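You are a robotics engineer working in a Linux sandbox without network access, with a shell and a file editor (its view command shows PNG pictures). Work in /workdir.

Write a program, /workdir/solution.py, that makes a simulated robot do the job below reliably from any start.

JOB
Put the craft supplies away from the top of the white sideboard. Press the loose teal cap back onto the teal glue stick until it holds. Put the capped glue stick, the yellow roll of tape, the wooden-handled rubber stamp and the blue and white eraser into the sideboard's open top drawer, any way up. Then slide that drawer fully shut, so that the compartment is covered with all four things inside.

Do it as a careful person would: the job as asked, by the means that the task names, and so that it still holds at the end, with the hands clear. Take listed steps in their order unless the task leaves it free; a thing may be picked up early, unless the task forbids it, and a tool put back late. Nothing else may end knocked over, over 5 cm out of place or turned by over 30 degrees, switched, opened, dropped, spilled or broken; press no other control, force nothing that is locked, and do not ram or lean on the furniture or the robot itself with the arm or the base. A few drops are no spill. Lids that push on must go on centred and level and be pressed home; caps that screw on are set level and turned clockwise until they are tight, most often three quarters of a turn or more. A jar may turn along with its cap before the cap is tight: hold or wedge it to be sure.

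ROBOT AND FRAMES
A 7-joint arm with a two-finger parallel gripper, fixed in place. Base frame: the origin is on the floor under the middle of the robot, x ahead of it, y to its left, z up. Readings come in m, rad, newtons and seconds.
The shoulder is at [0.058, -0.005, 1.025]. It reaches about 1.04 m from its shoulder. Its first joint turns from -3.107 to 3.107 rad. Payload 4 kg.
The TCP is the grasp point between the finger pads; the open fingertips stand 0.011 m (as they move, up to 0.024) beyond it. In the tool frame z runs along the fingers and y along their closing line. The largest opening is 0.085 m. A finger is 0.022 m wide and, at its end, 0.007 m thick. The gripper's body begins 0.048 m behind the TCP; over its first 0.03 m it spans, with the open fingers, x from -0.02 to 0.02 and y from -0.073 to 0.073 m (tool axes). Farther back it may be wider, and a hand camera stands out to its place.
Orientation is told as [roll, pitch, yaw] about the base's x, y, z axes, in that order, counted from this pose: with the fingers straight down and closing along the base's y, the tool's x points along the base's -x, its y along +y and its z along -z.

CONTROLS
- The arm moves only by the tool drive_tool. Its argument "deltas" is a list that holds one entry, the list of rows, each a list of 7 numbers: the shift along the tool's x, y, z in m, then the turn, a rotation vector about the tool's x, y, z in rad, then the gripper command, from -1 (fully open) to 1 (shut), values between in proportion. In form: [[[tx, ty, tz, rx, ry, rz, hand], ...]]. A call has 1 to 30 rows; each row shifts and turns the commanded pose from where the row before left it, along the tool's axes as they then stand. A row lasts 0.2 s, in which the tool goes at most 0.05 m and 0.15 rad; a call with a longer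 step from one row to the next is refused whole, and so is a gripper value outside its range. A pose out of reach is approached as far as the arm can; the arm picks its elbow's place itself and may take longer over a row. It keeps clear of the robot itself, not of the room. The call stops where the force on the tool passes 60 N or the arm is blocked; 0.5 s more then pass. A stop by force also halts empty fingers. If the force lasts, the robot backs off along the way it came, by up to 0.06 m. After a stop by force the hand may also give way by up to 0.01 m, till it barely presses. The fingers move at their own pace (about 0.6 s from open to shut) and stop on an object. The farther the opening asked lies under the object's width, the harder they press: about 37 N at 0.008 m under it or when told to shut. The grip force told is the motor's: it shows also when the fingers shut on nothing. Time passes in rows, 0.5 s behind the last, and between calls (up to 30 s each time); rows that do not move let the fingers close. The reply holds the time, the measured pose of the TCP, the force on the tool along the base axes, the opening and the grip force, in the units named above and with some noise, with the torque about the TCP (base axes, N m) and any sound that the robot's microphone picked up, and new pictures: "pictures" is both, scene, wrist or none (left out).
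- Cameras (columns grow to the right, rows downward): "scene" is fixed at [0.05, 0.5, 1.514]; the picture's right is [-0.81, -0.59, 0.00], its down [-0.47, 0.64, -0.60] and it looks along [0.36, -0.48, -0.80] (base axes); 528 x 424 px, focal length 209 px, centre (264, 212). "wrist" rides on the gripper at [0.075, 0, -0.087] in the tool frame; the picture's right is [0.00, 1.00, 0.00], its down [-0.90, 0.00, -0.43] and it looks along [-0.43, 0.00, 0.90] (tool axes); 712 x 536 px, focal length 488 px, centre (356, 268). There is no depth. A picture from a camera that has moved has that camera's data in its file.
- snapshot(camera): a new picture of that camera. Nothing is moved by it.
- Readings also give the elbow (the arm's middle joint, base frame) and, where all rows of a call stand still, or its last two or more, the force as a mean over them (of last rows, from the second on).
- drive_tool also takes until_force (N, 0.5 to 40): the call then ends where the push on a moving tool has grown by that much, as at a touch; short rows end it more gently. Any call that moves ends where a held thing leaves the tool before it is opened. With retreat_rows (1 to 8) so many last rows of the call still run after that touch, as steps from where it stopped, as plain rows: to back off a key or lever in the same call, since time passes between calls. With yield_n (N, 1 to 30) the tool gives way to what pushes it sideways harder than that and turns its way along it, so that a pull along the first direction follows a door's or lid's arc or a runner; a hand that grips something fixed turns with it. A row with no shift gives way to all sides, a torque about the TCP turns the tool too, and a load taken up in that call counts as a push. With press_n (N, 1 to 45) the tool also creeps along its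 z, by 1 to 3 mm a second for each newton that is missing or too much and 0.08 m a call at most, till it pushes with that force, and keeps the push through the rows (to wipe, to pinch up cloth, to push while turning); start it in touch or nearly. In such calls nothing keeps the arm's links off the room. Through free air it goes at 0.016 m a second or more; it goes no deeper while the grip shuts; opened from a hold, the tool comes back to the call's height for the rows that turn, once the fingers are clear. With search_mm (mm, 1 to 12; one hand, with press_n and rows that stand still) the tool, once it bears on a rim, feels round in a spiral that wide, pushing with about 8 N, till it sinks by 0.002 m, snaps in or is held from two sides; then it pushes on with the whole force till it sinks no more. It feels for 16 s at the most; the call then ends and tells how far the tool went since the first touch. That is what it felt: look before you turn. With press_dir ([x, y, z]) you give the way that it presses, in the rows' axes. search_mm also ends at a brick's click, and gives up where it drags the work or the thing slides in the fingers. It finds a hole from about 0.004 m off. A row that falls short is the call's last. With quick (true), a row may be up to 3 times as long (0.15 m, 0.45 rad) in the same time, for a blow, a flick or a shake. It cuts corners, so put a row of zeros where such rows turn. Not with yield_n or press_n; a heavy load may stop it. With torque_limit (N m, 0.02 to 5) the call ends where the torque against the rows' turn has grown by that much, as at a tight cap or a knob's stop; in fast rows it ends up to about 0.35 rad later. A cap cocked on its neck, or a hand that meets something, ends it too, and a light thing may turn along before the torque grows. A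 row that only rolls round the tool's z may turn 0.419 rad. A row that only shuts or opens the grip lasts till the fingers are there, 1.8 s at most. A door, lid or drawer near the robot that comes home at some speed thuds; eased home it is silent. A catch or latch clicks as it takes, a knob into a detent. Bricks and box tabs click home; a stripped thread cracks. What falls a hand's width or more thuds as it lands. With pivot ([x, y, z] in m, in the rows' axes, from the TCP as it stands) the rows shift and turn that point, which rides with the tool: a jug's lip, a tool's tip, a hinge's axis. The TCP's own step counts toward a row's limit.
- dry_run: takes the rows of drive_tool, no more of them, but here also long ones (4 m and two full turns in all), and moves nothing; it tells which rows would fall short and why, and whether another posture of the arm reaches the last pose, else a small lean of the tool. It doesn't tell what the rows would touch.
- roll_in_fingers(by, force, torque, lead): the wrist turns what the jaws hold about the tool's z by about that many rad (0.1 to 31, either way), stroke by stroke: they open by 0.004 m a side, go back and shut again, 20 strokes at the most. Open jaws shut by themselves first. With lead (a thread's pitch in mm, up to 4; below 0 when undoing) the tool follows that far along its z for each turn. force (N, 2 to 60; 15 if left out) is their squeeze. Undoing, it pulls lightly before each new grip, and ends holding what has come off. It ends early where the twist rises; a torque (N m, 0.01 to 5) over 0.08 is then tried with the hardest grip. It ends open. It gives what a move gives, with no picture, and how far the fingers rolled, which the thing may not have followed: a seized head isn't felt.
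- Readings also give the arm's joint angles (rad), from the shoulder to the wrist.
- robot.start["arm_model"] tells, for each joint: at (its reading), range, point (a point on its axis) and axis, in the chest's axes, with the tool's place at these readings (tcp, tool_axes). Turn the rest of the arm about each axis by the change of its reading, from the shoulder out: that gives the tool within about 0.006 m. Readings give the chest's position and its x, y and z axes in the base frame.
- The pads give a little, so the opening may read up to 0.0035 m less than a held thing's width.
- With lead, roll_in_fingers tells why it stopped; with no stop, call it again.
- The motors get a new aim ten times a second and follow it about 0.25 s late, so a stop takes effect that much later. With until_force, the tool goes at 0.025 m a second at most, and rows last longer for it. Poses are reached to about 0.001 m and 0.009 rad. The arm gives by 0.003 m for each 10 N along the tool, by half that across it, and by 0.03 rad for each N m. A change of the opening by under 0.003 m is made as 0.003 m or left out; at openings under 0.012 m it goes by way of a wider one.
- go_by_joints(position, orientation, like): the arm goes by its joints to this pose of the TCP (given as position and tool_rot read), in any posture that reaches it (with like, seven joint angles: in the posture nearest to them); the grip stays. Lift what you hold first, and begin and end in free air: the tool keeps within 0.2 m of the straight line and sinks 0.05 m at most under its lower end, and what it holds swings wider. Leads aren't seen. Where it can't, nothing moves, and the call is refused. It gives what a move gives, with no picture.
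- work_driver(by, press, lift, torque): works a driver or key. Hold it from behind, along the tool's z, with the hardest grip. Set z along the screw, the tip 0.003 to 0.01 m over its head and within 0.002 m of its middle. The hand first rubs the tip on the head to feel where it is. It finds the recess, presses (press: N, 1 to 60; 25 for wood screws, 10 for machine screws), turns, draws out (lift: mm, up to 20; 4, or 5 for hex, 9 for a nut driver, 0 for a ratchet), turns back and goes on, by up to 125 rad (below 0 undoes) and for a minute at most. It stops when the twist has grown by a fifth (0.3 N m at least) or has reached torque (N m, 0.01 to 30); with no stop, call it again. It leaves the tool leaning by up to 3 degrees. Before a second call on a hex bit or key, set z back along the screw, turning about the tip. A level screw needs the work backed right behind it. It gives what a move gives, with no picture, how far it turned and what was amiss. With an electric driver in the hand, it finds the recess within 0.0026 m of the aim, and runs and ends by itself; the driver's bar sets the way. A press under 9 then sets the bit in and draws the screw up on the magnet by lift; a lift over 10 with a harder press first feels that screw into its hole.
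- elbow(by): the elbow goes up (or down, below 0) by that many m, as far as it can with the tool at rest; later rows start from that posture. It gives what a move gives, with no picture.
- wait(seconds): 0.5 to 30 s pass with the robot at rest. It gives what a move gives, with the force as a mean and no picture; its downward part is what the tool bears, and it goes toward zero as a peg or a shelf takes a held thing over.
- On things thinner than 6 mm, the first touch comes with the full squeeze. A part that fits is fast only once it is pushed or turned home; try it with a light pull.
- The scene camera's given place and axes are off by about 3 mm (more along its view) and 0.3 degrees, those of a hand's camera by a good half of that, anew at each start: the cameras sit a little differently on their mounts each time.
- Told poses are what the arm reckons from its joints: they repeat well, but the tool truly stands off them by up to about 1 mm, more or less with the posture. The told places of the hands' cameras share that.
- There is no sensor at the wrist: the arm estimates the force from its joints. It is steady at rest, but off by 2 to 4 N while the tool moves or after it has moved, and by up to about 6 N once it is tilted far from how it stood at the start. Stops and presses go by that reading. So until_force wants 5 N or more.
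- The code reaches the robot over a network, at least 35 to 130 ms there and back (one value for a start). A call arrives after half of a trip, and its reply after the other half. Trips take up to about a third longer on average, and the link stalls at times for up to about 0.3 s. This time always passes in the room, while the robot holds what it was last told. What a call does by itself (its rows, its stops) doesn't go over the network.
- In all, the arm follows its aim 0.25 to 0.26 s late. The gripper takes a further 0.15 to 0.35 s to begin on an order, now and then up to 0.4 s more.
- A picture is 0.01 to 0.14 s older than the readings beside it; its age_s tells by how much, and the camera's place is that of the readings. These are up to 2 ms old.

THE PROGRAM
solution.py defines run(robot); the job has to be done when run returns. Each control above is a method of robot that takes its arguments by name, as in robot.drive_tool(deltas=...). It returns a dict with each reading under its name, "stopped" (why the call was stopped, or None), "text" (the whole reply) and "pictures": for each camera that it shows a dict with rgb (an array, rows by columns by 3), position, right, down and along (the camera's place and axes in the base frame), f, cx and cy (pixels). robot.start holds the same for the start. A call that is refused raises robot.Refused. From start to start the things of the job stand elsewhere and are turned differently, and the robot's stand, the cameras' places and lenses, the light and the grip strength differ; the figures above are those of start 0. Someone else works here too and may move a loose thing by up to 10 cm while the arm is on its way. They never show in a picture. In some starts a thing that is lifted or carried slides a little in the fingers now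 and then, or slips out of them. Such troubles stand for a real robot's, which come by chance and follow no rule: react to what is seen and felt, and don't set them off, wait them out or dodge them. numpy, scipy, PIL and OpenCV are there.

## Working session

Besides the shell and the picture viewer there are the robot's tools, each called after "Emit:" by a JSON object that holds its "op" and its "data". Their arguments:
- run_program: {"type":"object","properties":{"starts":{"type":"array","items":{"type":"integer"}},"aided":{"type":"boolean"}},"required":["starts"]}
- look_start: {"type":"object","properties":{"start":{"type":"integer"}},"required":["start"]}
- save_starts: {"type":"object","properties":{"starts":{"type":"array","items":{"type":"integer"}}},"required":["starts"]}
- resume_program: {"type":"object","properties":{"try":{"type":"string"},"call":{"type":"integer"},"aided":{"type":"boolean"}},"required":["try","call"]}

Start 0 reads:
time: 0.0
position: [0.4669, -0.2782, 1.0773]
tool_rot: [-0.002, 0.0, -0.002]
wrist_force: [0.0, 0.0, 0.0]
torque: [0.0, 0.0, 0.0]
grip_width: 0.0853
grasp_force: 0.2
joint angles: [-0.323, 0.456, 0.475, 1.204, -0.202, 1.527, -2.379]
elbow: [0.2361, -0.0649, 1.402]
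chest position: [-0.0, -0.0001, 1.0248]
chest axes: [[1.0, 0.0, 0.0], [0.0, 1.0, 0.0], [0.0, 0.0, 1.0]]
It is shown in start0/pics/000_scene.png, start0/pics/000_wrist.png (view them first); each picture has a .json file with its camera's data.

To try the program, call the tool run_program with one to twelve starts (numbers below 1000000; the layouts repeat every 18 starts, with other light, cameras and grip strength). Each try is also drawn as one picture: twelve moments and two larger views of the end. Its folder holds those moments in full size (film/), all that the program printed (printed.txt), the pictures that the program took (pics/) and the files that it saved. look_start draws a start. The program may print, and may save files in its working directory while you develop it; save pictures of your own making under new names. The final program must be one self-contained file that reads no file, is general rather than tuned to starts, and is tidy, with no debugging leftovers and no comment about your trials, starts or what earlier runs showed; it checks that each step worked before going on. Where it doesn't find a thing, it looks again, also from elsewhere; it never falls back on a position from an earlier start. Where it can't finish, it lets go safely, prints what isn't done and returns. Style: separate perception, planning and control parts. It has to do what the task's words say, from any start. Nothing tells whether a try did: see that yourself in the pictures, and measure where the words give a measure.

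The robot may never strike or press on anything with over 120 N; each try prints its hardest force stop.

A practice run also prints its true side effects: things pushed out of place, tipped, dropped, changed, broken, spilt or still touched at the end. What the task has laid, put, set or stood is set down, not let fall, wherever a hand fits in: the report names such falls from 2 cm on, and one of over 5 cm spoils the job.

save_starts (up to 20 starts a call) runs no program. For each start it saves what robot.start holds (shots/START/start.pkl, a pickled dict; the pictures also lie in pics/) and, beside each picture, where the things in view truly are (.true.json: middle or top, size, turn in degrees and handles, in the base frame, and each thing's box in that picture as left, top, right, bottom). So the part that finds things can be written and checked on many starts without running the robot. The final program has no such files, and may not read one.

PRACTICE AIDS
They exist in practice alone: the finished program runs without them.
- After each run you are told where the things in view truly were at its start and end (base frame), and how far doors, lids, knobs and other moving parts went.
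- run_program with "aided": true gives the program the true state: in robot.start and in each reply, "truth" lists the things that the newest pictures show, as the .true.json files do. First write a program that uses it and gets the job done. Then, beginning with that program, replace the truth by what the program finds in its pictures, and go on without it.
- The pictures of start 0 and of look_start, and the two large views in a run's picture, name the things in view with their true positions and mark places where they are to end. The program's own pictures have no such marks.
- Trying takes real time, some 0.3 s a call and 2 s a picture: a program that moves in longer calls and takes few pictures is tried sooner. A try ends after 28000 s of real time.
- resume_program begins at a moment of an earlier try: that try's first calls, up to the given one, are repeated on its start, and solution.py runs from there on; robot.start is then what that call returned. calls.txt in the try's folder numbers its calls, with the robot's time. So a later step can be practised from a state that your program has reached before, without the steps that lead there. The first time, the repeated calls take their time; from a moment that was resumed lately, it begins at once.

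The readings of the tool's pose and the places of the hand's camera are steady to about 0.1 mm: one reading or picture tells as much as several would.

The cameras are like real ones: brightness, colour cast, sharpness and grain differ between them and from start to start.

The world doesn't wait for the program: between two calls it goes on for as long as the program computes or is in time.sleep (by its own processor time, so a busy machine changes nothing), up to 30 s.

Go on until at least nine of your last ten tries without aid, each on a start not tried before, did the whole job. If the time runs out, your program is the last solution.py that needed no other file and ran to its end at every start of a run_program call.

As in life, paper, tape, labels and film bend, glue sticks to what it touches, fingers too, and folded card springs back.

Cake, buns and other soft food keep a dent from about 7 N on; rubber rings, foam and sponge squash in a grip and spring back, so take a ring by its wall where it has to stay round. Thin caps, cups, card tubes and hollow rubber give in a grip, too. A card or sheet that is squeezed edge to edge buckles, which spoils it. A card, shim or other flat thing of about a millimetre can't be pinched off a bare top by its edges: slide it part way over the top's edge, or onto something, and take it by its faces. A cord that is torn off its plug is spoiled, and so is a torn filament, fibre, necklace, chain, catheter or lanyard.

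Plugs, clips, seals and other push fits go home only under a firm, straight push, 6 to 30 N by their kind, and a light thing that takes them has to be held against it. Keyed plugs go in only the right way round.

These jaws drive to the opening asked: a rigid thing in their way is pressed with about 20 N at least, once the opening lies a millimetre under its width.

```bash
cd /workdir; ls -laR . | head -50; cat start0/pics/*.json; nproc; free -g; python3 -c "import numpy, scipy, cv2, PIL; print(numpy.__version__, scipy.__version__, cv2.__version__, PIL.__version__)"; python3 --version; pip list 2>/dev/null
```

```text
.:
total 16
drwxr-xr-x  4 agent agent 4096 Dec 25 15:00 .
drwxr-xr-x 22 root  root  4096 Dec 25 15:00 ..
drwxr-xr-x  2 agent agent 4096 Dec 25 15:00 pics
drwxr-xr-x  3 agent agent 4096 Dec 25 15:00 start0

./pics:
total 8
drwxr-xr-x 2 agent agent 4096 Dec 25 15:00 .
drwxr-xr-x 4 agent agent 4096 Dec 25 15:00 ..

./start0:
total 12
drwxr-xr-x 3 agent agent 4096 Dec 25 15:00 .
drwxr-xr-x 4 agent agent 4096 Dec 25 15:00 ..
drwxr-xr-x 2 agent agent 4096 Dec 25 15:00 pics

./start0/pics:
total 684
drwxr-xr-x 2 agent agent   4096 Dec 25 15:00 .
drwxr-xr-x 3 agent agent   4096 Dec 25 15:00 ..
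-rw-r--r-- 1 agent agent    192 Jan  1  1970 000_scene.json
-rw-r--r-- 1 agent agent 314795 Jan  1  1970 000_scene.png
-rw-r--r-- 1 agent agent    198 Jan  1  1970 000_wrist.json
-rw-r--r-- 1 agent agent 367500 Jan  1  1970 000_wrist.png
{"position": [0.05, 0.5, 1.514], "right": [-0.8052, -0.593, 0.0], "down": [-0.4746, 0.6444, -0.5996], "along": [0.3556, -0.4828, -0.8003], "f": 208.9, "cx": 264.0, "cy": 212.0, "age_s": 0.067}{"position": [0.3925, -0.2787, 1.1649], "right": [0.0019, 1.0, -0.0008], "down": [0.9026, -0.0014, 0.4306], "along": [0.4306, -0.0015, -0.9026], "f": 487.6, "cx": 356.0, "cy": 268.0, "age_s": 0.022}2
               total        used        free      shared  buff/cache   available
Mem:               3           0           3           0           0           3
Swap:              0           0           0
2.3.5 1.16.1 4.12.0 12.3.0
Python 3.13.15
```

View /workdir/start0/pics/000_scene.png

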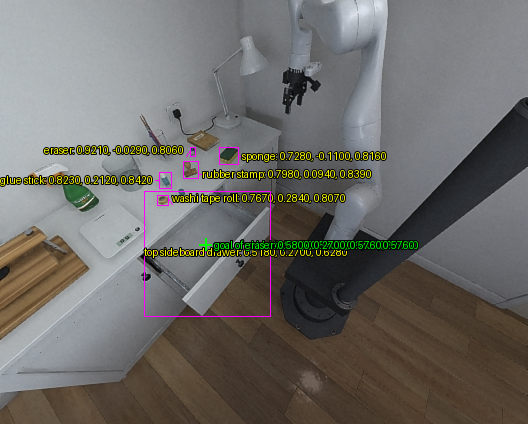

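View /workdir/start0/pics/000_wrist.png

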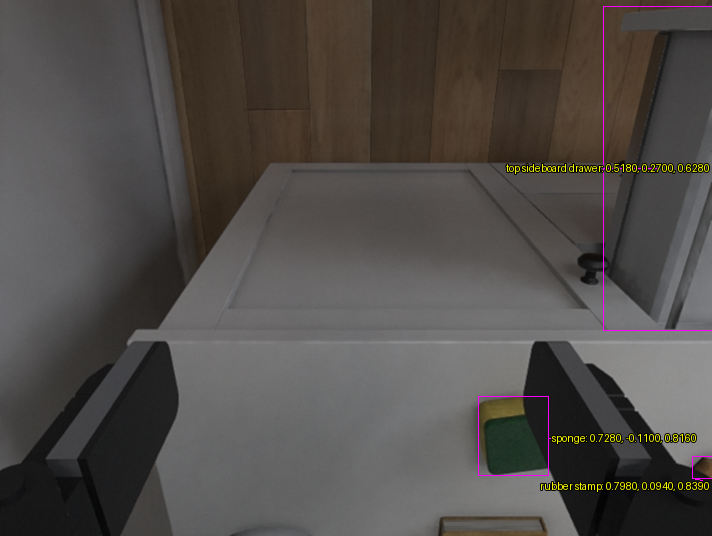

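Emit:
{"op": "save_starts", "data": {"starts": [0,1,2,3,4,5,6,7,8,9,10,11,12,13,14,15,16,17]}}

```text
shots/0: start.pkl, pics/000_scene.true.json, pics/000_wrist.true.json
shots/1: start.pkl, pics/000_scene.true.json, pics/000_wrist.true.json
shots/2: start.pkl, pics/000_scene.true.json, pics/000_wrist.true.json
shots/3: start.pkl, pics/000_scene.true.json, pics/000_wrist.true.json
shots/4: start.pkl, pics/000_scene.true.json, pics/000_wrist.true.json
shots/5: start.pkl, pics/000_scene.true.json, pics/000_wrist.true.json
shots/6: start.pkl, pics/000_scene.true.json, pics/000_wrist.true.json
shots/7: start.pkl, pics/000_scene.true.json, pics/000_wrist.true.json
shots/8: start.pkl, pics/000_scene.true.json, pics/000_wrist.true.json
shots/9: start.pkl, pics/000_scene.true.json, pics/000_wrist.true.json
shots/10: start.pkl, pics/000_scene.true.json, pics/000_wrist.true.json
shots/11: start.pkl, pics/000_scene.true.json, pics/000_wrist.true.json
shots/12: start.pkl, pics/000_scene.true.json, pics/000_wrist.true.json
shots/13: start.pkl, pics/000_scene.true.json, pics/000_wrist.true.json
shots/14: start.pkl, pics/000_scene.true.json, pics/000_wrist.true.json
shots/15: start.pkl, pics/000_scene.true.json, pics/000_wrist.true.json
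shots/16: start.pkl, pics/000_scene.true.json, pics/000_wrist.true.json
shots/17: start.pkl, pics/000_scene.true.json, pics/000_wrist.true.json
```

Emit:
{"op": "look_start", "data": {"start": 1}}

```text
time: 0.0
position: [0.1327, 0.3522, 1.1067]
tool_rot: [0.0, 0.0, 0.0]
wrist_force: [0.0, 0.0, 0.0]
torque: [0.0, 0.0, 0.0]
grip_width: 0.0853
grasp_force: 0.1
joint angles: [1.353, 0.11, -0.012, 1.546, 0.002, 1.485, 1.777]
elbow: [0.0748, 0.0439, 1.4431]
chest position: [-0.0002, -0.0, 1.0248]
chest axes: [[1.0, 0.0, 0.0], [0.0, 1.0, 0.0], [0.0, 0.0, 1.0]]
pictures: runs/002_start1/pics/000_scene.png, runs/002_start1/pics/000_wrist.png
```

```bash
cd /workdir; cat shots/0/pics/000_scene.true.json; echo; cat shots/0/pics/000_wrist.true.json; echo; python3 -c "
import pickle
d=pickle.load(open('shots/0/start.pkl','rb'))
for k,v in d.items():
    if k=='pictures':
        for c,p in v.items(): print(c,{a:(b if a!='rgb' else b.shape) for a,b in p.items()})
    else: print(k,v)
"
```

```text
{"time_s": 0.0, "things": [{"name": "glue stick", "centre": [0.823, 0.212, 0.842], "size": [0.025, 0.025, 0.084], "yaw": 88.0, "tilt": 0, "foot_top_z": [0.8, 0.883], "box": [159, 172, 171, 188]}, {"name": "washi tape roll", "centre": [0.767, 0.284, 0.807], "size": [0.042, 0.04, 0.015], "yaw": -105.0, "tilt": 0, "foot_top_z": [0.8, 0.815], "box": [157, 195, 168, 205]}, {"name": "top sideboard drawer inside", "top": [0.58, 0.27, 0.576], "size": [0.404, 0.359], "yaw": -90.0}, {"name": "rubber stamp", "centre": [0.798, 0.094, 0.839], "size": [0.062, 0.032, 0.078], "yaw": 67.0, "tilt": 0, "foot_top_z": [0.8, 0.878], "handles": [[0.798, 0.094, 0.861]], "box": [183, 161, 198, 178]}, {"name": "eraser", "centre": [0.921, -0.029, 0.806], "size": [0.062, 0.022, 0.012], "yaw": 137.0, "tilt": 0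, "foot_top_z": [0.8, 0.812], "box": [190, 147, 195, 156]}, {"name": "top sideboard drawer", "centre": [0.518, 0.27, 0.628], "handles": [[0.346, 0.27, 0.66]], "moves": "slides", "axis": [-1.0, 0.0, 0.0], "now": 0.28, "shut_open": [0.0, 0.348], "box": [144, 191, 270, 316]}, {"name": "sponge", "centre": [0.728, -0.11, 0.816], "corners": [[0.75, -0.061, 0.803], [0.691, -0.071, 0.803], [0.706, -0.159, 0.817], [0.765, -0.149, 0.803]], "top_z": 0.832, "box": [219, 147, 238, 164]}]}
{"time_s": 0.0, "things": [{"name": "glue stick", "centre": [0.823, 0.212, 0.842], "size": [0.025, 0.025, 0.084], "yaw": 88.0, "tilt": 0, "foot_top_z": [0.8, 0.883]}, {"name": "washi tape roll", "centre": [0.767, 0.284, 0.807], "size": [0.042, 0.04, 0.015], "yaw": -105.0, "tilt": 0, "foot_top_z": [0.8, 0.815]}, {"name": "top sideboard drawer inside", "top": [0.58, 0.27, 0.576], "size": [0.404, 0.359], "yaw": -90.0}, {"name": "rubber stamp", "centre": [0.798, 0.094, 0.839], "size": [0.062, 0.032, 0.078], "yaw": 67.0, "tilt": 0, "foot_top_z": [0.8, 0.878], "handles": [[0.798, 0.094, 0.861]], "box": [692, 456, 712, 478]}, {"name": "eraser", "centre": [0.921, -0.029, 0.806], "size": [0.062, 0.022, 0.012], "yaw": 137.0, "tilt": 0, "foot_top_z": [0.8, 0.812]}, {"name": "top sideboard drawer", "centre": [0.518, 0.27, 0.628], "handles": [[0.346, 0.27, 0.66]], "moves": "slides", "axis": [-1.0, 0.0, 0.0], "now": 0.28, "shut_open": [0.0, 0.348], "box": [603, 6, 712, 330]}, {"name": "sponge", "centre": [0.728, -0.11, 0.816], "corners": [[0.75, -0.061, 0.803], [0.691, -0.071, 0.803], [0.706, -0.159, 0.817], [0.765, -0.149, 0.803]], "top_z": 0.832, "box": [478, 396, 548, 475]}]}
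stopped None
text time: 0.0
position: [0.4669, -0.2782, 1.0773]
tool_rot: [-0.002, 0.0, -0.002]
wrist_force: [0.0, 0.0, 0.0]
torque: [0.0, 0.0, 0.0]
grip_width: 0.0853
grasp_force: 0.2
joint angles: [-0.323, 0.456, 0.475, 1.204, -0.202, 1.527, -2.379]
elbow: [0.2361, -0.0649, 1.402]
chest position: [-0.0, -0.0001, 1.0248]
chest axes: [[1.0, 0.0, 0.0], [0.0, 1.0, 0.0], [0.0, 0.0, 1.0]]
time 0.0
position [0.4669, -0.2782, 1.0773]
tool_rot [-0.002, 0.0, -0.002]
wrist_force [0.0, 0.0, 0.0]
torque [0.0, 0.0, 0.0]
grip_width 0.0853
grasp_force 0.2
joint angles [-0.323, 0.456, 0.475, 1.204, -0.202, 1.527, -2.379]
elbow [0.2361, -0.0649, 1.402]
chest position [-0.0, -0.0001, 1.0248]
chest axes [[1.0, 0.0, 0.0], [0.0, 1.0, 0.0], [0.0, 0.0, 1.0]]
scene {'position': array([0.05 , 0.5  , 1.514]), 'right': array([-0.8052, -0.593 ,  0.    ]), 'down': array([-0.4746,  0.6444, -0.5996]), 'along': array([ 0.3556, -0.4828, -0.8003]), 'f': 208.9, 'cx': 264.0, 'cy': 212.0, 'age_s': 0.067, 'rgb': (424, 528, 3)}
wrist {'position': array([ 0.3925, -0.2787,  1.1649]), 'right': array([ 1.9e-03,  1.0e+00, -8.0e-04]), 'down': array([ 0.9026, -0.0014,  0.4306]), 'along': array([ 0.4306, -0.0015, -0.9026]), 'f': 487.6, 'cx': 356.0, 'cy': 268.0, 'age_s': 0.022, 'rgb': (536, 712, 3)}
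arm_model {'at': [-0.32306, 0.45466, 0.47473, 1.2048, -0.20176, 1.52681, -2.37853], 'range': [[-3.05433, 3.05433], [-2.19911, 2.19911], [-3.05433, 3.05433], [0.03491, 2.53073], [-3.05433, 3.05433], [-2.04204, 2.04204], [-3.05433, 3.05433]], 'point': [[0.06, 0.0, -0.1284], [0.0583, -0.0051, 0.0], [0.1439, -0.0405, 0.189], [0.2358, -0.0653, 0.3767], [0.3904, -0.2048, 0.3664], [0.4669, -0.278, 0.3619], [0.467, -0.278, 0.1944]], 'axis': [[0.0, 0.0, 1.0], [0.3174, 0.9483, 0.0], [-0.4165, 0.1394, -0.8984], [0.6717, 0.7131, -0.2008], [-0.7211, 0.6915, 0.0432], [0.6921, 0.7218, -0.0006], [-0.0001, 0.0009, 1.0]], 'slides': [False, False, False, False, False, False, False], 'tcp': [0.467, -0.2781, 0.0524], 'tool_axes': [[-1.0, 0.0013, -0.0001], [0.0013, 1.0, -0.0009], [0.0001, -0.0009, -1.0]]}
```

View /workdir/runs/002_start1/pics/000_scene.png

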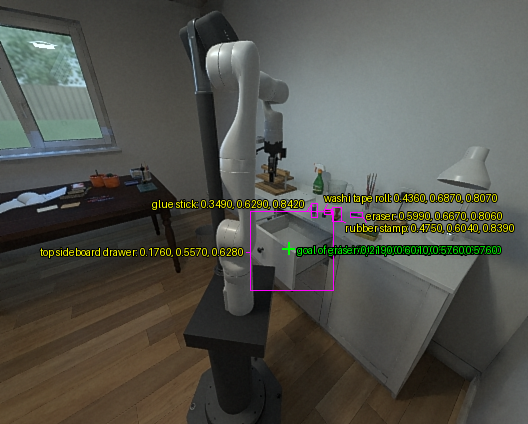

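View /workdir/runs/002_start1/pics/000_wrist.png

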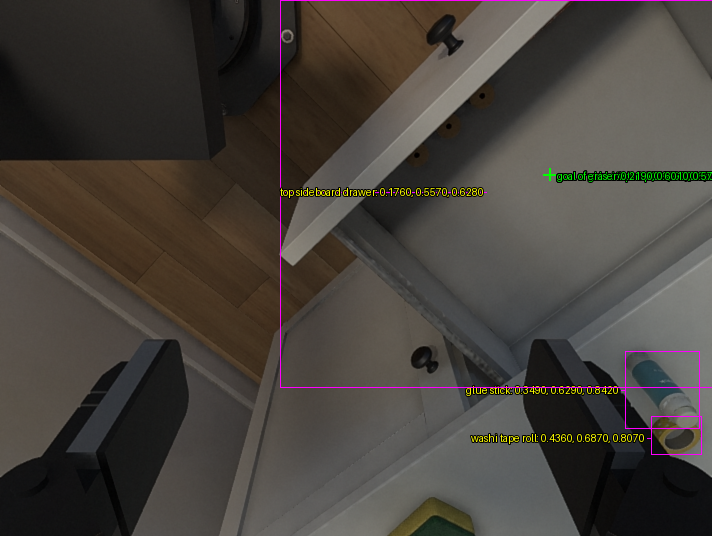

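```bash
cd /workdir; cat > dump.py <<'E'
import pickle, json, numpy as np, sys
for s in range(18):
    d=pickle.load(open(f'shots/{s}/start.pkl','rb'))
    t=json.load(open(f'shots/{s}/pics/000_scene.true.json'))
    p=d['pictures']['scene']; w=d['pictures']['wrist']
    print('==',s,'tcp',d['position'],d['tool_rot'],'chest',d['chest position'],'cam',p['position'],p['along'],p['f'],p['rgb'].shape,w['f'],w['rgb'].shape, d['joint angles'])
    for th in t['things']:
        print('    ',{k:v for k,v in th.items() if k not in('corners',)})
E
python3 dump.py
```

```text
== 0 tcp [0.4669, -0.2782, 1.0773] [-0.002, 0.0, -0.002] chest [-0.0, -0.0001, 1.0248] cam [0.05  0.5   1.514] [ 0.3556 -0.4828 -0.8003] 208.9 (424, 528, 3) 487.6 (536, 712, 3) [-0.323, 0.456, 0.475, 1.204, -0.202, 1.527, -2.379]
     {'name': 'glue stick', 'centre': [0.823, 0.212, 0.842], 'size': [0.025, 0.025, 0.084], 'yaw': 88.0, 'tilt': 0, 'foot_top_z': [0.8, 0.883], 'box': [159, 172, 171, 188]}
     {'name': 'washi tape roll', 'centre': [0.767, 0.284, 0.807], 'size': [0.042, 0.04, 0.015], 'yaw': -105.0, 'tilt': 0, 'foot_top_z': [0.8, 0.815], 'box': [157, 195, 168, 205]}
     {'name': 'top sideboard drawer inside', 'top': [0.58, 0.27, 0.576], 'size': [0.404, 0.359], 'yaw': -90.0}
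     {'name': 'rubber stamp', 'centre': [0.798, 0.094, 0.839], 'size': [0.062, 0.032, 0.078], 'yaw': 67.0, 'tilt': 0, 'foot_top_z': [0.8, 0.878], 'handles': [[0.798, 0.094, 0.861]], 'box': [183, 161, 198, 178]}
     {'name': 'eraser', 'centre': [0.921, -0.029, 0.806], 'size': [0.062, 0.022, 0.012], 'yaw': 137.0, 'tilt': 0, 'foot_top_z': [0.8, 0.812], 'box': [190, 147, 195, 156]}
     {'name': 'top sideboard drawer', 'centre': [0.518, 0.27, 0.628], 'handles': [[0.346, 0.27, 0.66]], 'moves': 'slides', 'axis': [-1.0, 0.0, 0.0], 'now': 0.28, 'shut_open': [0.0, 0.348], 'box': [144, 191, 270, 316]}
     {'name': 'sponge', 'centre': [0.728, -0.11, 0.816], 'top_z': 0.832, 'box': [219, 147, 238, 164]}
== 1 tcp [0.1327, 0.3522, 1.1067] [0.0, 0.0, 0.0] chest [-0.0002, -0.0, 1.0248] cam [ 0.22  -0.5    1.354] [-0.1291  0.8941 -0.4288] 206.5 (424, 528, 3) 487.6 (536, 712, 3) [1.353, 0.11, -0.012, 1.546, 0.002, 1.485, 1.777]
     {'name': 'glue stick', 'centre': [0.349, 0.629, 0.842], 'size': [0.025, 0.025, 0.084], 'yaw': -129.0, 'tilt': 0, 'foot_top_z': [0.8, 0.883], 'box': [311, 203, 317, 217]}
     {'name': 'washi tape roll', 'centre': [0.436, 0.687, 0.807], 'size': [0.042, 0.04, 0.015], 'yaw': -28.0, 'tilt': 0, 'foot_top_z': [0.8, 0.815], 'box': [324, 209, 331, 214]}
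     {'name': 'top sideboard drawer inside', 'top': [0.219, 0.601, 0.576], 'size': [0.404, 0.359], 'yaw': -45.0}
     {'name': 'rubber stamp', 'centre': [0.475, 0.604, 0.839], 'size': [0.062, 0.032, 0.078], 'yaw': -125.0, 'tilt': 0, 'foot_top_z': [0.8, 0.878], 'handles': [[0.475, 0.604, 0.861]], 'box': [332, 207, 341, 221]}
     {'name': 'eraser', 'centre': [0.599, 0.667, 0.806], 'size': [0.062, 0.022, 0.012], 'yaw': -18.0, 'tilt': 0, 'foot_top_z': [0.8, 0.812], 'box': [350, 212, 362, 217]}
     {'name': 'top sideboard drawer', 'centre': [0.176, 0.557, 0.628], 'handles': [[0.054, 0.436, 0.66]], 'moves': 'slides', 'axis': [-0.71, -0.71, 0.0], 'now': 0.28, 'shut_open': [0.0, 0.348], 'box': [250, 211, 333, 290]}
== 2 tcp [0.4153, 0.1021, 1.1294] [0.0, -0.002, -0.004] chest [0.0, 0.0, 1.0248] cam [0.05  0.65  1.514] [ 0.2891 -0.5972 -0.7482] 252.9 (424, 528, 3) 487.6 (536, 712, 3) [-0.644, 0.377, -1.354, 1.422, 0.37, 1.628, 2.468]
     {'name': 'glue stick', 'centre': [0.686, 0.237, 0.842], 'size': [0.025, 0.025, 0.084], 'yaw': -101.0, 'tilt': 0, 'foot_top_z': [0.8, 0.883], 'box': [152, 190, 165, 209]}
     {'name': 'washi tape roll', 'centre': [0.897, 0.041, 0.807], 'size': [0.042, 0.04, 0.015], 'yaw': -6.0, 'tilt': 0, 'foot_top_z': [0.8, 0.815], 'box': [149, 158, 160, 166]}
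     {'name': 'top sideboard drawer inside', 'top': [0.58, 0.27, 0.576], 'size': [0.404, 0.359], 'yaw': -90.0}
     {'name': 'rubber stamp', 'centre': [0.81, -0.151, 0.839], 'size': [0.062, 0.032, 0.078], 'yaw': 100.0, 'tilt': 0, 'foot_top_z': [0.8, 0.878], 'handles': [[0.81, -0.151, 0.861]], 'box': [190, 132, 201, 150]}
     {'name': 'eraser', 'centre': [0.722, 0.092, 0.806], 'size': [0.062, 0.022, 0.012], 'yaw': 46.0, 'tilt': 0, 'foot_top_z': [0.8, 0.812], 'box': [170, 176, 186, 184]}
     {'name': 'top sideboard drawer', 'centre': [0.518, 0.27, 0.628], 'handles': [[0.346, 0.27, 0.66]], 'moves': 'slides', 'axis': [-1.0, 0.0, 0.0], 'now': 0.28, 'shut_open': [0.0, 0.348], 'box': [116, 193, 261, 336]}
     {'name': 'glue stick cap', 'centre': [0.73, 0.157, 0.812], 'size': [0.026, 0.026, 0.024], 'yaw': 0.0, 'tilt': 0, 'foot_top_z': [0.8, 0.824], 'box': [162, 184, 170, 193]}
== 3 tcp [0.2039, 0.3922, 1.1093] [0.0, 0.0, 0.0] chest [-0.0001, -0.0, 1.0247] cam [0.05  0.65  1.354] [ 0.4987 -0.424  -0.756 ] 258.1 (424, 528, 3) 487.6 (536, 712, 3) [1.25, 0.248, 0.045, 1.367, -0.01, 1.527, 1.936]
     {'name': 'glue stick', 'centre': [0.63, 0.351, 0.842], 'size': [0.025, 0.025, 0.084], 'yaw': -23.0, 'tilt': 0, 'foot_top_z': [0.8, 0.883], 'box': [212, 153, 223, 178]}
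     {'name': 'washi tape roll', 'centre': [0.77, 0.376, 0.807], 'size': [0.042, 0.04, 0.015], 'yaw': -82.0, 'tilt': 0, 'foot_top_z': [0.8, 0.815], 'box': [183, 151, 196, 163]}
     {'name': 'top sideboard drawer inside', 'top': [0.53, 0.42, 0.576], 'size': [0.404, 0.359], 'yaw': -90.0}
     {'name': 'rubber stamp', 'centre': [0.694, 0.161, 0.839], 'size': [0.062, 0.032, 0.078], 'yaw': -135.0, 'tilt': 0, 'foot_top_z': [0.8, 0.878], 'handles': [[0.694, 0.161, 0.861]], 'box': [243, 125, 261, 147]}
     {'name': 'eraser', 'centre': [0.893, 0.21, 0.806], 'size': [0.062, 0.022, 0.012], 'yaw': 80.0, 'tilt': 0, 'foot_top_z': [0.8, 0.812], 'box': [203, 121, 219, 130]}
     {'name': 'top sideboard drawer', 'centre': [0.468, 0.42, 0.628], 'handles': [[0.296, 0.42, 0.66]], 'moves': 'slides', 'axis': [-1.0, 0.0, 0.0], 'now': 0.28, 'shut_open': [0.0, 0.348], 'box': [141, 174, 326, 345]}
== 4 tcp [0.4344, -0.3294, 1.0847] [-0.002, 0.0, 0.002] chest [-0.0001, 0.0001, 1.0247] cam [0.05  0.65  1.514] [ 0.6655 -0.5217 -0.5338] 238.4 (424, 528, 3) 487.6 (536, 712, 3) [-0.464, 0.468, 0.454, 1.159, -0.197, 1.559, -2.262]
     {'name': 'glue stick', 'centre': [0.769, -0.139, 0.842], 'size': [0.025, 0.025, 0.084], 'yaw': -13.0, 'tilt': 0, 'foot_top_z': [0.8, 0.883], 'box': [297, 207, 302, 222]}
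     {'name': 'washi tape roll', 'centre': [0.676, -0.243, 0.807], 'size': [0.042, 0.04, 0.015], 'yaw': 78.0, 'tilt': 0, 'foot_top_z': [0.8, 0.815], 'box': [321, 217, 330, 224]}
     {'name': 'top sideboard drawer inside', 'top': [0.601, -0.148, 0.576], 'size': [0.404, 0.359], 'yaw': -135.0}
     {'name': 'rubber stamp', 'centre': [0.583, -0.355, 0.839], 'size': [0.062, 0.032, 0.078], 'yaw': -110.0, 'tilt': 0, 'foot_top_z': [0.8, 0.878], 'handles': [[0.583, -0.355, 0.861]], 'box': [347, 210, 360, 225]}
     {'name': 'eraser', 'centre': [0.611, -0.536, 0.806], 'size': [0.062, 0.022, 0.012], 'yaw': 173.0, 'tilt': 0, 'foot_top_z': [0.8, 0.812], 'box': [362, 205, 374, 212]}
     {'name': 'top sideboard drawer', 'centre': [0.557, -0.105, 0.628], 'handles': [[0.436, 0.017, 0.66]], 'moves': 'slides', 'axis': [-0.71, 0.71, 0.0], 'now': 0.28, 'shut_open': [0.0, 0.348], 'box': [269, 229, 389, 312]}
     {'name': 'sponge', 'centre': [0.437, -0.522, 0.816], 'top_z': 0.832, 'box': [385, 215, 410, 227]}
     {'name': 'glue stick cap', 'centre': [0.723, -0.298, 0.812], 'size': [0.026, 0.026, 0.024], 'yaw': -45.0, 'tilt': 0, 'foot_top_z': [0.8, 0.824]}
== 5 tcp [0.2836, 0.2471, 1.1323] [0.002, 0.0, -0.002] chest [-0.0001, -0.0001, 1.0249] cam [ 0.05  -0.5    1.354] [ 0.0286  0.937  -0.3481] 210.1 (424, 528, 3) 487.6 (536, 712, 3) [0.815, 0.045, -0.016, 1.536, 0.0, 1.559, 2.309]
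     {'name': 'glue stick', 'centre': [0.382, 0.624, 0.842], 'size': [0.025, 0.025, 0.084], 'yaw': 138.0, 'tilt': 0, 'foot_top_z': [0.8, 0.883], 'box': [311, 220, 316, 234]}
     {'name': 'washi tape roll', 'centre': [0.434, 0.604, 0.807], 'size': [0.042, 0.04, 0.015], 'yaw': -31.0, 'tilt': 0, 'foot_top_z': [0.8, 0.815], 'box': [319, 230, 327, 236]}
     {'name': 'top sideboard drawer inside', 'top': [0.219, 0.53, 0.576], 'size': [0.404, 0.359], 'yaw': -45.0}
     {'name': 'rubber stamp', 'centre': [0.477, 0.472, 0.839], 'size': [0.062, 0.032, 0.078], 'yaw': -92.0, 'tilt': 0, 'foot_top_z': [0.8, 0.878], 'handles': [[0.477, 0.472, 0.861]], 'box': [334, 232, 343, 248]}
     {'name': 'top sideboard drawer', 'centre': [0.176, 0.487, 0.628], 'handles': [[0.054, 0.365, 0.66]], 'moves': 'slides', 'axis': [-0.71, -0.71, 0.0], 'now': 0.28, 'shut_open': [0.0, 0.348], 'box': [235, 237, 335, 324]}
== 6 tcp [-0.0344, 0.3749, 1.1225] [0.0, 0.0, 0.0] chest [-0.0, 0.0, 1.0248] cam [ 0.05  -0.5    1.354] [ 0.4714  0.7119 -0.5205] 204.6 (424, 528, 3) 487.6 (536, 712, 3) [1.511, 0.194, -0.384, 1.41, 0.072, 1.55, 1.251]
     {'name': 'glue stick', 'centre': [0.401, 0.614, 0.842], 'size': [0.025, 0.025, 0.084], 'yaw': 151.0, 'tilt': 0, 'foot_top_z': [0.8, 0.883], 'box': [206, 180, 212, 194]}
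     {'name': 'top sideboard drawer inside', 'top': [0.219, 0.53, 0.576], 'size': [0.404, 0.359], 'yaw': -45.0}
     {'name': 'rubber stamp', 'centre': [0.581, 0.494, 0.839], 'size': [0.062, 0.032, 0.078], 'yaw': -38.0, 'tilt': 0, 'foot_top_z': [0.8, 0.878], 'handles': [[0.581, 0.494, 0.861]], 'box': [240, 182, 251, 195]}
     {'name': 'eraser', 'centre': [0.689, 0.291, 0.806], 'size': [0.062, 0.022, 0.012], 'yaw': 13.0, 'tilt': 0, 'foot_top_z': [0.8, 0.812], 'box': [275, 198, 285, 205]}
     {'name': 'top sideboard drawer', 'centre': [0.176, 0.487, 0.628], 'handles': [[0.054, 0.365, 0.66]], 'moves': 'slides', 'axis': [-0.71, -0.71, 0.0], 'now': 0.28, 'shut_open': [0.0, 0.348], 'box': [121, 204, 234, 278]}
== 7 tcp [0.3134, 0.3366, 1.1018] [0.002, 0.0, 0.0] chest [-0.0, 0.0002, 1.0249] cam [ 0.22  -0.5    1.354] [ 0.2551  0.817  -0.5172] 208.6 (424, 528, 3) 487.6 (536, 712, 3) [1.018, 0.257, 0.131, 1.381, -0.033, 1.506, 2.251]
     {'name': 'glue stick', 'centre': [0.443, 0.526, 0.842], 'size': [0.025, 0.025, 0.084], 'yaw': 44.0, 'tilt': 0, 'foot_top_z': [0.8, 0.883], 'box': [245, 187, 250, 202]}
     {'name': 'washi tape roll', 'centre': [0.53, 0.638, 0.807], 'size': [0.042, 0.04, 0.015], 'yaw': 44.0, 'tilt': 0, 'foot_top_z': [0.8, 0.815], 'box': [253, 188, 260, 193]}
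     {'name': 'top sideboard drawer inside', 'top': [0.431, 0.389, 0.576], 'size': [0.404, 0.359], 'yaw': -45.0}
     {'name': 'rubber stamp', 'centre': [0.841, 0.319, 0.839], 'size': [0.062, 0.032, 0.078], 'yaw': 99.0, 'tilt': 0, 'foot_top_z': [0.8, 0.878], 'handles': [[0.841, 0.319, 0.861]], 'box': [324, 195, 336, 210]}
     {'name': 'eraser', 'centre': [0.563, 0.373, 0.806], 'size': [0.062, 0.022, 0.012], 'yaw': 60.0, 'tilt': 0, 'foot_top_z': [0.8, 0.812], 'box': [274, 207, 280, 214]}
     {'name': 'top sideboard drawer', 'centre': [0.388, 0.345, 0.628], 'handles': [[0.266, 0.223, 0.66]], 'moves': 'slides', 'axis': [-0.71, -0.71, 0.0], 'now': 0.28, 'shut_open': [0.0, 0.348], 'box': [187, 206, 301, 297]}
== 8 tcp [0.4327, -0.1555, 1.1221] [0.0, 0.002, 0.0] chest [0.0001, 0.0, 1.0247] cam [0.05  0.5   1.354] [ 0.5942 -0.5367 -0.5991] 263.9 (424, 528, 3) 487.6 (536, 712, 3) [0.0, 0.223, 0.525, 1.384, -0.112, 1.566, -2.625]
     {'name': 'glue stick', 'centre': [0.708, 0.09, 0.842], 'size': [0.025, 0.025, 0.084], 'yaw': -98.0, 'tilt': 0, 'foot_top_z': [0.8, 0.883], 'box': [219, 188, 228, 211]}
     {'name': 'washi tape roll', 'centre': [0.838, 0.114, 0.807], 'size': [0.042, 0.04, 0.015], 'yaw': 87.0, 'tilt': 0, 'foot_top_z': [0.8, 0.815], 'box': [193, 190, 205, 200]}
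     {'name': 'top sideboard drawer inside', 'top': [0.58, 0.07, 0.576], 'size': [0.404, 0.359], 'yaw': -90.0}
     {'name': 'rubber stamp', 'centre': [0.903, -0.07, 0.839], 'size': [0.062, 0.032, 0.078], 'yaw': 84.0, 'tilt': 0, 'foot_top_z': [0.8, 0.878], 'handles': [[0.903, -0.07, 0.861]], 'box': [220, 158, 236, 178]}
     {'name': 'eraser', 'centre': [0.742, -0.1, 0.806], 'size': [0.062, 0.022, 0.012], 'yaw': 109.0, 'tilt': 0, 'foot_top_z': [0.8, 0.812], 'box': [252, 180, 264, 191]}
     {'name': 'top sideboard drawer', 'centre': [0.518, 0.07, 0.628], 'handles': [[0.346, 0.07, 0.66]], 'moves': 'slides', 'axis': [-1.0, 0.0, 0.0], 'now': 0.28, 'shut_open': [0.0, 0.348], 'box': [176, 204, 347, 360]}
== 9 tcp [0.4272, -0.0706, 1.0762] [0.0, 0.0, 0.0] chest [0.0002, 0.0002, 1.0248] cam [ 0.22  -0.65   1.354] [ 0.3289  0.6025 -0.7272] 211.2 (424, 528, 3) 487.6 (536, 712, 3) [0.524, 0.185, 0.874, 1.614, -0.145, 1.408, -2.775]
     {'name': 'glue stick', 'centre': [0.706, 0.202, 0.842], 'size': [0.025, 0.025, 0.084], 'yaw': 42.0, 'tilt': 0, 'foot_top_z': [0.8, 0.883], 'box': [265, 130, 270, 148]}
     {'name': 'washi tape roll', 'centre': [0.764, 0.2, 0.807], 'size': [0.042, 0.04, 0.015], 'yaw': 17.0, 'tilt': 0, 'foot_top_z': [0.8, 0.815], 'box': [273, 140, 282, 146]}
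     {'name': 'top sideboard drawer inside', 'top': [0.58, 0.17, 0.576], 'size': [0.404, 0.359], 'yaw': -90.0}
     {'name': 'rubber stamp', 'centre': [0.792, 0.043, 0.839], 'size': [0.062, 0.032, 0.078], 'yaw': 97.0, 'tilt': 0, 'foot_top_z': [0.8, 0.878], 'handles': [[0.792, 0.043, 0.861]], 'box': [293, 142, 306, 161]}
     {'name': 'eraser', 'centre': [0.878, -0.087, 0.806], 'size': [0.062, 0.022, 0.012], 'yaw': -151.0, 'tilt': 0, 'foot_top_z': [0.8, 0.812], 'box': [327, 160, 337, 170]}
     {'name': 'top sideboard drawer', 'centre': [0.518, 0.17, 0.628], 'handles': [[0.346, 0.17, 0.66]], 'moves': 'slides', 'axis': [-1.0, 0.0, 0.0], 'now': 0.28, 'shut_open': [0.0, 0.348], 'box': [192, 147, 288, 241]}
     {'name': 'sponge', 'centre': [0.728, -0.21, 0.816], 'top_z': 0.832, 'box': [310, 178, 339, 202]}
     {'name': 'glue stick cap', 'centre': [0.684, 0.15, 0.812], 'size': [0.026, 0.026, 0.024], 'yaw': 0.0, 'tilt': 0, 'foot_top_z': [0.8, 0.824], 'box': [266, 147, 271, 154]}
== 10 tcp [0.2742, 0.2576, 1.1559] [0.0, 0.0, 0.0] chest [-0.0, 0.0001, 1.0247] cam [ 0.4   -0.5    1.514] [-0.1822  0.7785 -0.6007] 233.4 (424, 528, 3) 487.6 (536, 712, 3) [0.86, 0.051, -0.014, 1.454, 0.002, 1.635, 2.269]
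     {'name': 'glue stick', 'centre': [0.071, 0.83, 0.842], 'size': [0.025, 0.025, 0.084], 'yaw': -101.0, 'tilt': 0, 'foot_top_z': [0.8, 0.883], 'box': [259, 162, 263, 175]}
     {'name': 'washi tape roll', 'centre': [0.067, 0.664, 0.807], 'size': [0.042, 0.04, 0.015], 'yaw': 62.0, 'tilt': 0, 'foot_top_z': [0.8, 0.815], 'box': [250, 183, 258, 188]}
     {'name': 'rubber stamp', 'centre': [0.284, 0.756, 0.839], 'size': [0.062, 0.032, 0.078], 'yaw': 107.0, 'tilt': 0, 'foot_top_z': [0.8, 0.878], 'handles': [[0.284, 0.756, 0.861]], 'box': [289, 172, 296, 186]}
     {'name': 'eraser', 'centre': [0.243, 0.679, 0.806], 'size': [0.062, 0.022, 0.012], 'yaw': -40.0, 'tilt': 0, 'foot_top_z': [0.8, 0.812], 'box': [279, 185, 288, 191]}
     {'name': 'top sideboard drawer', 'centre': [0.13, 0.518, 0.628], 'handles': [[0.13, 0.346, 0.66]], 'moves': 'slides', 'axis': [0.0, -1.0, 0.0], 'now': 0.28, 'shut_open': [0.0, 0.348], 'box': [211, 190, 301, 261]}
== 11 tcp [0.4288, 0.1662, 1.1257] [0.0, 0.0, 0.0] chest [-0.0, 0.0003, 1.0247] cam [ 0.05  -0.65   1.514] [ 0.5932  0.4497 -0.6678] 265.3 (424, 528, 3) 487.6 (536, 712, 3) [-0.113, 0.291, -0.752, 1.339, 0.199, 1.587, 2.527]
     {'name': 'glue stick', 'centre': [0.822, 0.006, 0.842], 'size': [0.025, 0.025, 0.084], 'yaw': -35.0, 'tilt': 0, 'foot_top_z': [0.8, 0.883], 'box': [248, 165, 254, 183]}
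     {'name': 'washi tape roll', 'centre': [0.737, -0.074, 0.807], 'size': [0.042, 0.04, 0.015], 'yaw': 36.0, 'tilt': 0, 'foot_top_z': [0.8, 0.815], 'box': [248, 191, 258, 200]}
     {'name': 'top sideboard drawer inside', 'top': [0.58, -0.18, 0.576], 'size': [0.404, 0.359], 'yaw': -90.0}
     {'name': 'rubber stamp', 'centre': [0.67, -0.364, 0.839], 'size': [0.062, 0.032, 0.078], 'yaw': 8.0, 'tilt': 0, 'foot_top_z': [0.8, 0.878], 'handles': [[0.67, -0.364, 0.861]], 'box': [297, 219, 311, 242]}
     {'name': 'eraser', 'centre': [0.721, -0.211, 0.806], 'size': [0.062, 0.022, 0.012], 'yaw': -64.0, 'tilt': 0, 'foot_top_z': [0.8, 0.812], 'box': [269, 207, 285, 214]}
     {'name': 'top sideboard drawer', 'centre': [0.518, -0.18, 0.628], 'handles': [[0.346, -0.18, 0.66]], 'moves': 'slides', 'axis': [-1.0, 0.0, 0.0], 'now': 0.28, 'shut_open': [0.0, 0.348], 'box': [164, 208, 314, 342]}
     {'name': 'kitchen scale tare button', 'centre': [0.712, 0.101, 0.819], 'handles': [[0.712, 0.101, 0.821]], 'moves': 'slides', 'axis': [0.0, 0.0, -1.0], 'now': -0.0, 'shut_open': [0.0, 0.002]}
== 12 tcp [0.4389, -0.1372, 1.1156] [0.0, 0.0, 0.0] chest [-0.0, -0.0, 1.0248] cam [0.22  0.5   1.354] [ 0.2404 -0.8277 -0.5071] 259.7 (424, 528, 3) 487.6 (536, 712, 3) [0.073, 0.223, 0.559, 1.408, -0.117, 1.543, -2.665]
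     {'name': 'glue stick', 'centre': [0.26, -0.658, 0.842], 'size': [0.025, 0.025, 0.084], 'yaw': 30.0, 'tilt': 0, 'foot_top_z': [0.8, 0.883], 'box': [321, 175, 328, 193]}
     {'name': 'washi tape roll', 'centre': [0.465, -0.471, 0.807], 'size': [0.042, 0.04, 0.015], 'yaw': -179.0, 'tilt': 0, 'foot_top_z': [0.8, 0.815], 'box': [268, 199, 278, 207]}
     {'name': 'rubber stamp', 'centre': [0.48, -0.632, 0.839], 'size': [0.062, 0.032, 0.078], 'yaw': 44.0, 'tilt': 0, 'foot_top_z': [0.8, 0.878], 'handles': [[0.48, -0.632, 0.861]], 'box': [271, 174, 285, 191]}
     {'name': 'eraser', 'centre': [0.211, -0.857, 0.806], 'size': [0.062, 0.022, 0.012], 'yaw': 123.0, 'tilt': 0, 'foot_top_z': [0.8, 0.812], 'box': [332, 173, 342, 180]}
     {'name': 'top sideboard drawer', 'centre': [0.239, -0.494, 0.628], 'handles': [[0.118, -0.372, 0.66]], 'moves': 'slides', 'axis': [-0.71, 0.71, 0.0], 'now': 0.28, 'shut_open': [0.0, 0.348], 'box': [259, 196, 383, 296]}
== 13 tcp [0.4287, -0.0088, 1.1604] [0.0, -0.002, -0.002] chest [-0.0001, -0.0001, 1.0249] cam [ 0.22  -0.65   1.354] [ 0.374   0.8035 -0.4632] 251.5 (424, 528, 3) 487.6 (536, 712, 3) [2.091, -0.527, 1.419, 1.377, 0.539, 1.812, 2.588]
     {'name': 'glue stick', 'centre': [0.62, 0.428, 0.842], 'size': [0.025, 0.025, 0.084], 'yaw': -42.0, 'tilt': 0, 'foot_top_z': [0.8, 0.883], 'box': [242, 188, 247, 205]}
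     {'name': 'washi tape roll', 'centre': [0.76, 0.264, 0.807], 'size': [0.042, 0.04, 0.015], 'yaw': -24.0, 'tilt': 0, 'foot_top_z': [0.8, 0.815], 'box': [280, 207, 290, 214]}
     {'name': 'top sideboard drawer inside', 'top': [0.502, 0.318, 0.576], 'size': [0.404, 0.359], 'yaw': -45.0}
     {'name': 'rubber stamp', 'centre': [0.73, 0.373, 0.839], 'size': [0.062, 0.032, 0.078], 'yaw': 143.0, 'tilt': 0, 'foot_top_z': [0.8, 0.878], 'handles': [[0.73, 0.373, 0.861]], 'box': [263, 190, 276, 205]}
     {'name': 'eraser', 'centre': [0.839, 0.301, 0.806], 'size': [0.062, 0.022, 0.012], 'yaw': -31.0, 'tilt': 0, 'foot_top_z': [0.8, 0.812], 'box': [289, 202, 301, 207]}
     {'name': 'top sideboard drawer', 'centre': [0.458, 0.274, 0.628], 'handles': [[0.337, 0.153, 0.66]], 'moves': 'slides', 'axis': [-0.71, -0.71, 0.0], 'now': 0.28, 'shut_open': [0.0, 0.348], 'box': [155, 211, 285, 307]}
== 14 tcp [0.2803, 0.3643, 1.0651] [0.0, 0.0, 0.0] chest [0.0, -0.0001, 1.0248] cam [0.4   0.65  1.354] [ 0.1098 -0.5466 -0.8302] 250.7 (424, 528, 3) 487.6 (536, 712, 3) [1.0, 0.281, -0.033, 1.464, 0.009, 1.396, 2.11]
     {'name': 'glue stick', 'centre': [0.695, 0.17, 0.842], 'size': [0.025, 0.025, 0.084], 'yaw': -30.0, 'tilt': 0, 'foot_top_z': [0.8, 0.883], 'box': [190, 145, 203, 171]}
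     {'name': 'washi tape roll', 'centre': [0.694, 0.237, 0.807], 'size': [0.042, 0.04, 0.015], 'yaw': 23.0, 'tilt': 0, 'foot_top_z': [0.8, 0.815], 'box': [183, 176, 199, 191]}
     {'name': 'top sideboard drawer inside', 'top': [0.58, 0.27, 0.576], 'size': [0.404, 0.359], 'yaw': -90.0}
     {'name': 'rubber stamp', 'centre': [0.83, 0.116, 0.839], 'size': [0.062, 0.032, 0.078], 'yaw': 83.0, 'tilt': 0, 'foot_top_z': [0.8, 0.878], 'handles': [[0.83, 0.116, 0.861]], 'box': [152, 129, 173, 157]}
     {'name': 'eraser', 'centre': [0.774, -0.009, 0.806], 'size': [0.062, 0.022, 0.012], 'yaw': 75.0, 'tilt': 0, 'foot_top_z': [0.8, 0.812], 'box': [187, 119, 203, 133]}
     {'name': 'top sideboard drawer', 'centre': [0.518, 0.27, 0.628], 'handles': [[0.346, 0.27, 0.66]], 'moves': 'slides', 'axis': [-1.0, 0.0, 0.0], 'now': 0.28, 'shut_open': [0.0, 0.348], 'box': [172, 156, 310, 328]}
== 15 tcp [-0.0697, -0.3694, 1.1293] [0.004, -0.001, -0.002] chest [-0.0001, 0.0, 1.0248] cam [0.4   0.5   1.354] [-0.1721 -0.8314 -0.5284] 272.7 (424, 528, 3) 487.6 (536, 712, 3) [-1.557, 0.19, 0.454, 1.395, -0.082, 1.581, -1.141]
     {'name': 'glue stick', 'centre': [0.271, -0.683, 0.842], 'size': [0.025, 0.025, 0.084], 'yaw': -91.0, 'tilt': 0, 'foot_top_z': [0.8, 0.883], 'box': [239, 161, 245, 179]}
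     {'name': 'washi tape roll', 'centre': [0.334, -0.608, 0.807], 'size': [0.042, 0.04, 0.015], 'yaw': 70.0, 'tilt': 0, 'foot_top_z': [0.8, 0.815], 'box': [226, 181, 236, 188]}
     {'name': 'top sideboard drawer inside', 'top': [0.32, -0.53, 0.576], 'size': [0.404, 0.359], 'yaw': -180.0}
     {'name': 'rubber stamp', 'centre': [0.151, -0.741, 0.839], 'size': [0.062, 0.032, 0.078], 'yaw': -55.0, 'tilt': 0, 'foot_top_z': [0.8, 0.878], 'handles': [[0.151, -0.741, 0.861]], 'box': [259, 157, 271, 174]}
     {'name': 'eraser', 'centre': [0.035, -0.85, 0.806], 'size': [0.062, 0.022, 0.012], 'yaw': -26.0, 'tilt': 0, 'foot_top_z': [0.8, 0.812], 'box': [276, 159, 288, 163]}
     {'name': 'top sideboard drawer', 'centre': [0.32, -0.468, 0.628], 'handles': [[0.32, -0.296, 0.66]], 'moves': 'slides', 'axis': [0.0, 1.0, 0.0], 'now': 0.28, 'shut_open': [0.0, 0.348], 'box': [174, 189, 306, 281]}
     {'name': 'sponge', 'centre': [-0.06, -0.678, 0.816], 'top_z': 0.832, 'box': [298, 164, 321, 177]}
== 16 tcp [0.4859, 0.1497, 1.1163] [0.0, 0.0, 0.0] chest [-0.0, -0.0, 1.0248] cam [ 0.05  -0.5    1.354] [ 0.6258  0.5613 -0.5416] 253.9 (424, 528, 3) 487.6 (536, 712, 3) [-0.117, 0.421, -0.749, 1.21, 0.281, 1.613, 2.567]
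     {'name': 'glue stick', 'centre': [0.807, 0.119, 0.842], 'size': [0.025, 0.025, 0.084], 'yaw': 118.0, 'tilt': 0, 'foot_top_z': [0.8, 0.883], 'box': [271, 179, 277, 198]}
     {'name': 'washi tape roll', 'centre': [0.784, 0.202, 0.807], 'size': [0.042, 0.04, 0.015], 'yaw': -48.0, 'tilt': 0, 'foot_top_z': [0.8, 0.815], 'box': [252, 187, 261, 195]}
     {'name': 'top sideboard drawer inside', 'top': [0.58, 0.07, 0.576], 'size': [0.404, 0.359], 'yaw': -90.0}
     {'name': 'rubber stamp', 'centre': [0.672, 0.019, 0.839], 'size': [0.062, 0.032, 0.078], 'yaw': 180.0, 'tilt': 0, 'foot_top_z': [0.8, 0.878], 'handles': [[0.672, 0.019, 0.861]], 'box': [263, 200, 279, 222]}
     {'name': 'eraser', 'centre': [0.808, -0.076, 0.806], 'size': [0.062, 0.022, 0.012], 'yaw': -132.0, 'tilt': 0, 'foot_top_z': [0.8, 0.812], 'box': [307, 206, 317, 217]}
     {'name': 'top sideboard drawer', 'centre': [0.518, 0.07, 0.628], 'handles': [[0.346, 0.07, 0.66]], 'moves': 'slides', 'axis': [-1.0, 0.0, 0.0], 'now': 0.28, 'shut_open': [0.0, 0.348], 'box': [161, 209, 311, 345]}
     {'name': 'kitchen scale tare button', 'centre': [0.768, 0.285, 0.819], 'handles': [[0.768, 0.285, 0.821]], 'moves': 'slides', 'axis': [0.0, 0.0, -1.0], 'now': -0.0, 'shut_open': [0.0, 0.002]}
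     {'name': 'glue stick cap', 'centre': [0.786, 0.05, 0.812], 'size': [0.026, 0.026, 0.024], 'yaw': 0.0, 'tilt': 0, 'foot_top_z': [0.8, 0.824], 'box': [280, 197, 287, 205]}
== 17 tcp [0.3435, -0.3049, 1.096] [0.002, 0.0, 0.0] chest [0.0, 0.0001, 1.0248] cam [0.4   0.5   1.354] [-0.252  -0.7656 -0.5919] 209.9 (424, 528, 3) 487.6 (536, 712, 3) [-0.822, 0.248, 0.005, 1.41, -0.002, 1.485, -2.314]
     {'name': 'glue stick', 'centre': [0.203, -0.696, 0.842], 'size': [0.025, 0.025, 0.084], 'yaw': -122.0, 'tilt': 0, 'foot_top_z': [0.8, 0.883], 'box': [230, 155, 235, 170]}
     {'name': 'washi tape roll', 'centre': [0.279, -0.775, 0.807], 'size': [0.042, 0.04, 0.015], 'yaw': -92.0, 'tilt': 0, 'foot_top_z': [0.8, 0.815], 'box': [215, 162, 222, 167]}
     {'name': 'top sideboard drawer inside', 'top': [0.27, -0.58, 0.576], 'size': [0.404, 0.359], 'yaw': 180.0}
     {'name': 'rubber stamp', 'centre': [0.099, -0.679, 0.839], 'size': [0.062, 0.032, 0.078], 'yaw': 92.0, 'tilt': 0, 'foot_top_z': [0.8, 0.878], 'handles': [[0.099, -0.679, 0.861]], 'box': [246, 156, 254, 170]}
     {'name': 'top sideboard drawer', 'centre': [0.27, -0.518, 0.628], 'handles': [[0.27, -0.346, 0.66]], 'moves': 'slides', 'axis': [0.0, 1.0, 0.0], 'now': 0.28, 'shut_open': [0.0, 0.348], 'box': [181, 174, 279, 246]}
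```

```bash
cd /workdir; mkdir -p v; python3 -c "
import pickle, numpy as np
from PIL import Image
for g in range(3):
    ims=[pickle.load(open(f'shots/{s}/start.pkl','rb'))['pictures']['scene']['rgb'] for s in range(g*6,g*6+6)]
    W=max(i.shape[1] for i in ims);H=max(i.shape[0] for i in ims)
    c=Image.new('RGB',(W*3,H*2))
    for k,i in enumerate(ims): c.paste(Image.fromarray(i),((k%3)*W,(k//3)*H))
    c.save(f'v/scene{g}.png')
"
```

```text
(no output)
```

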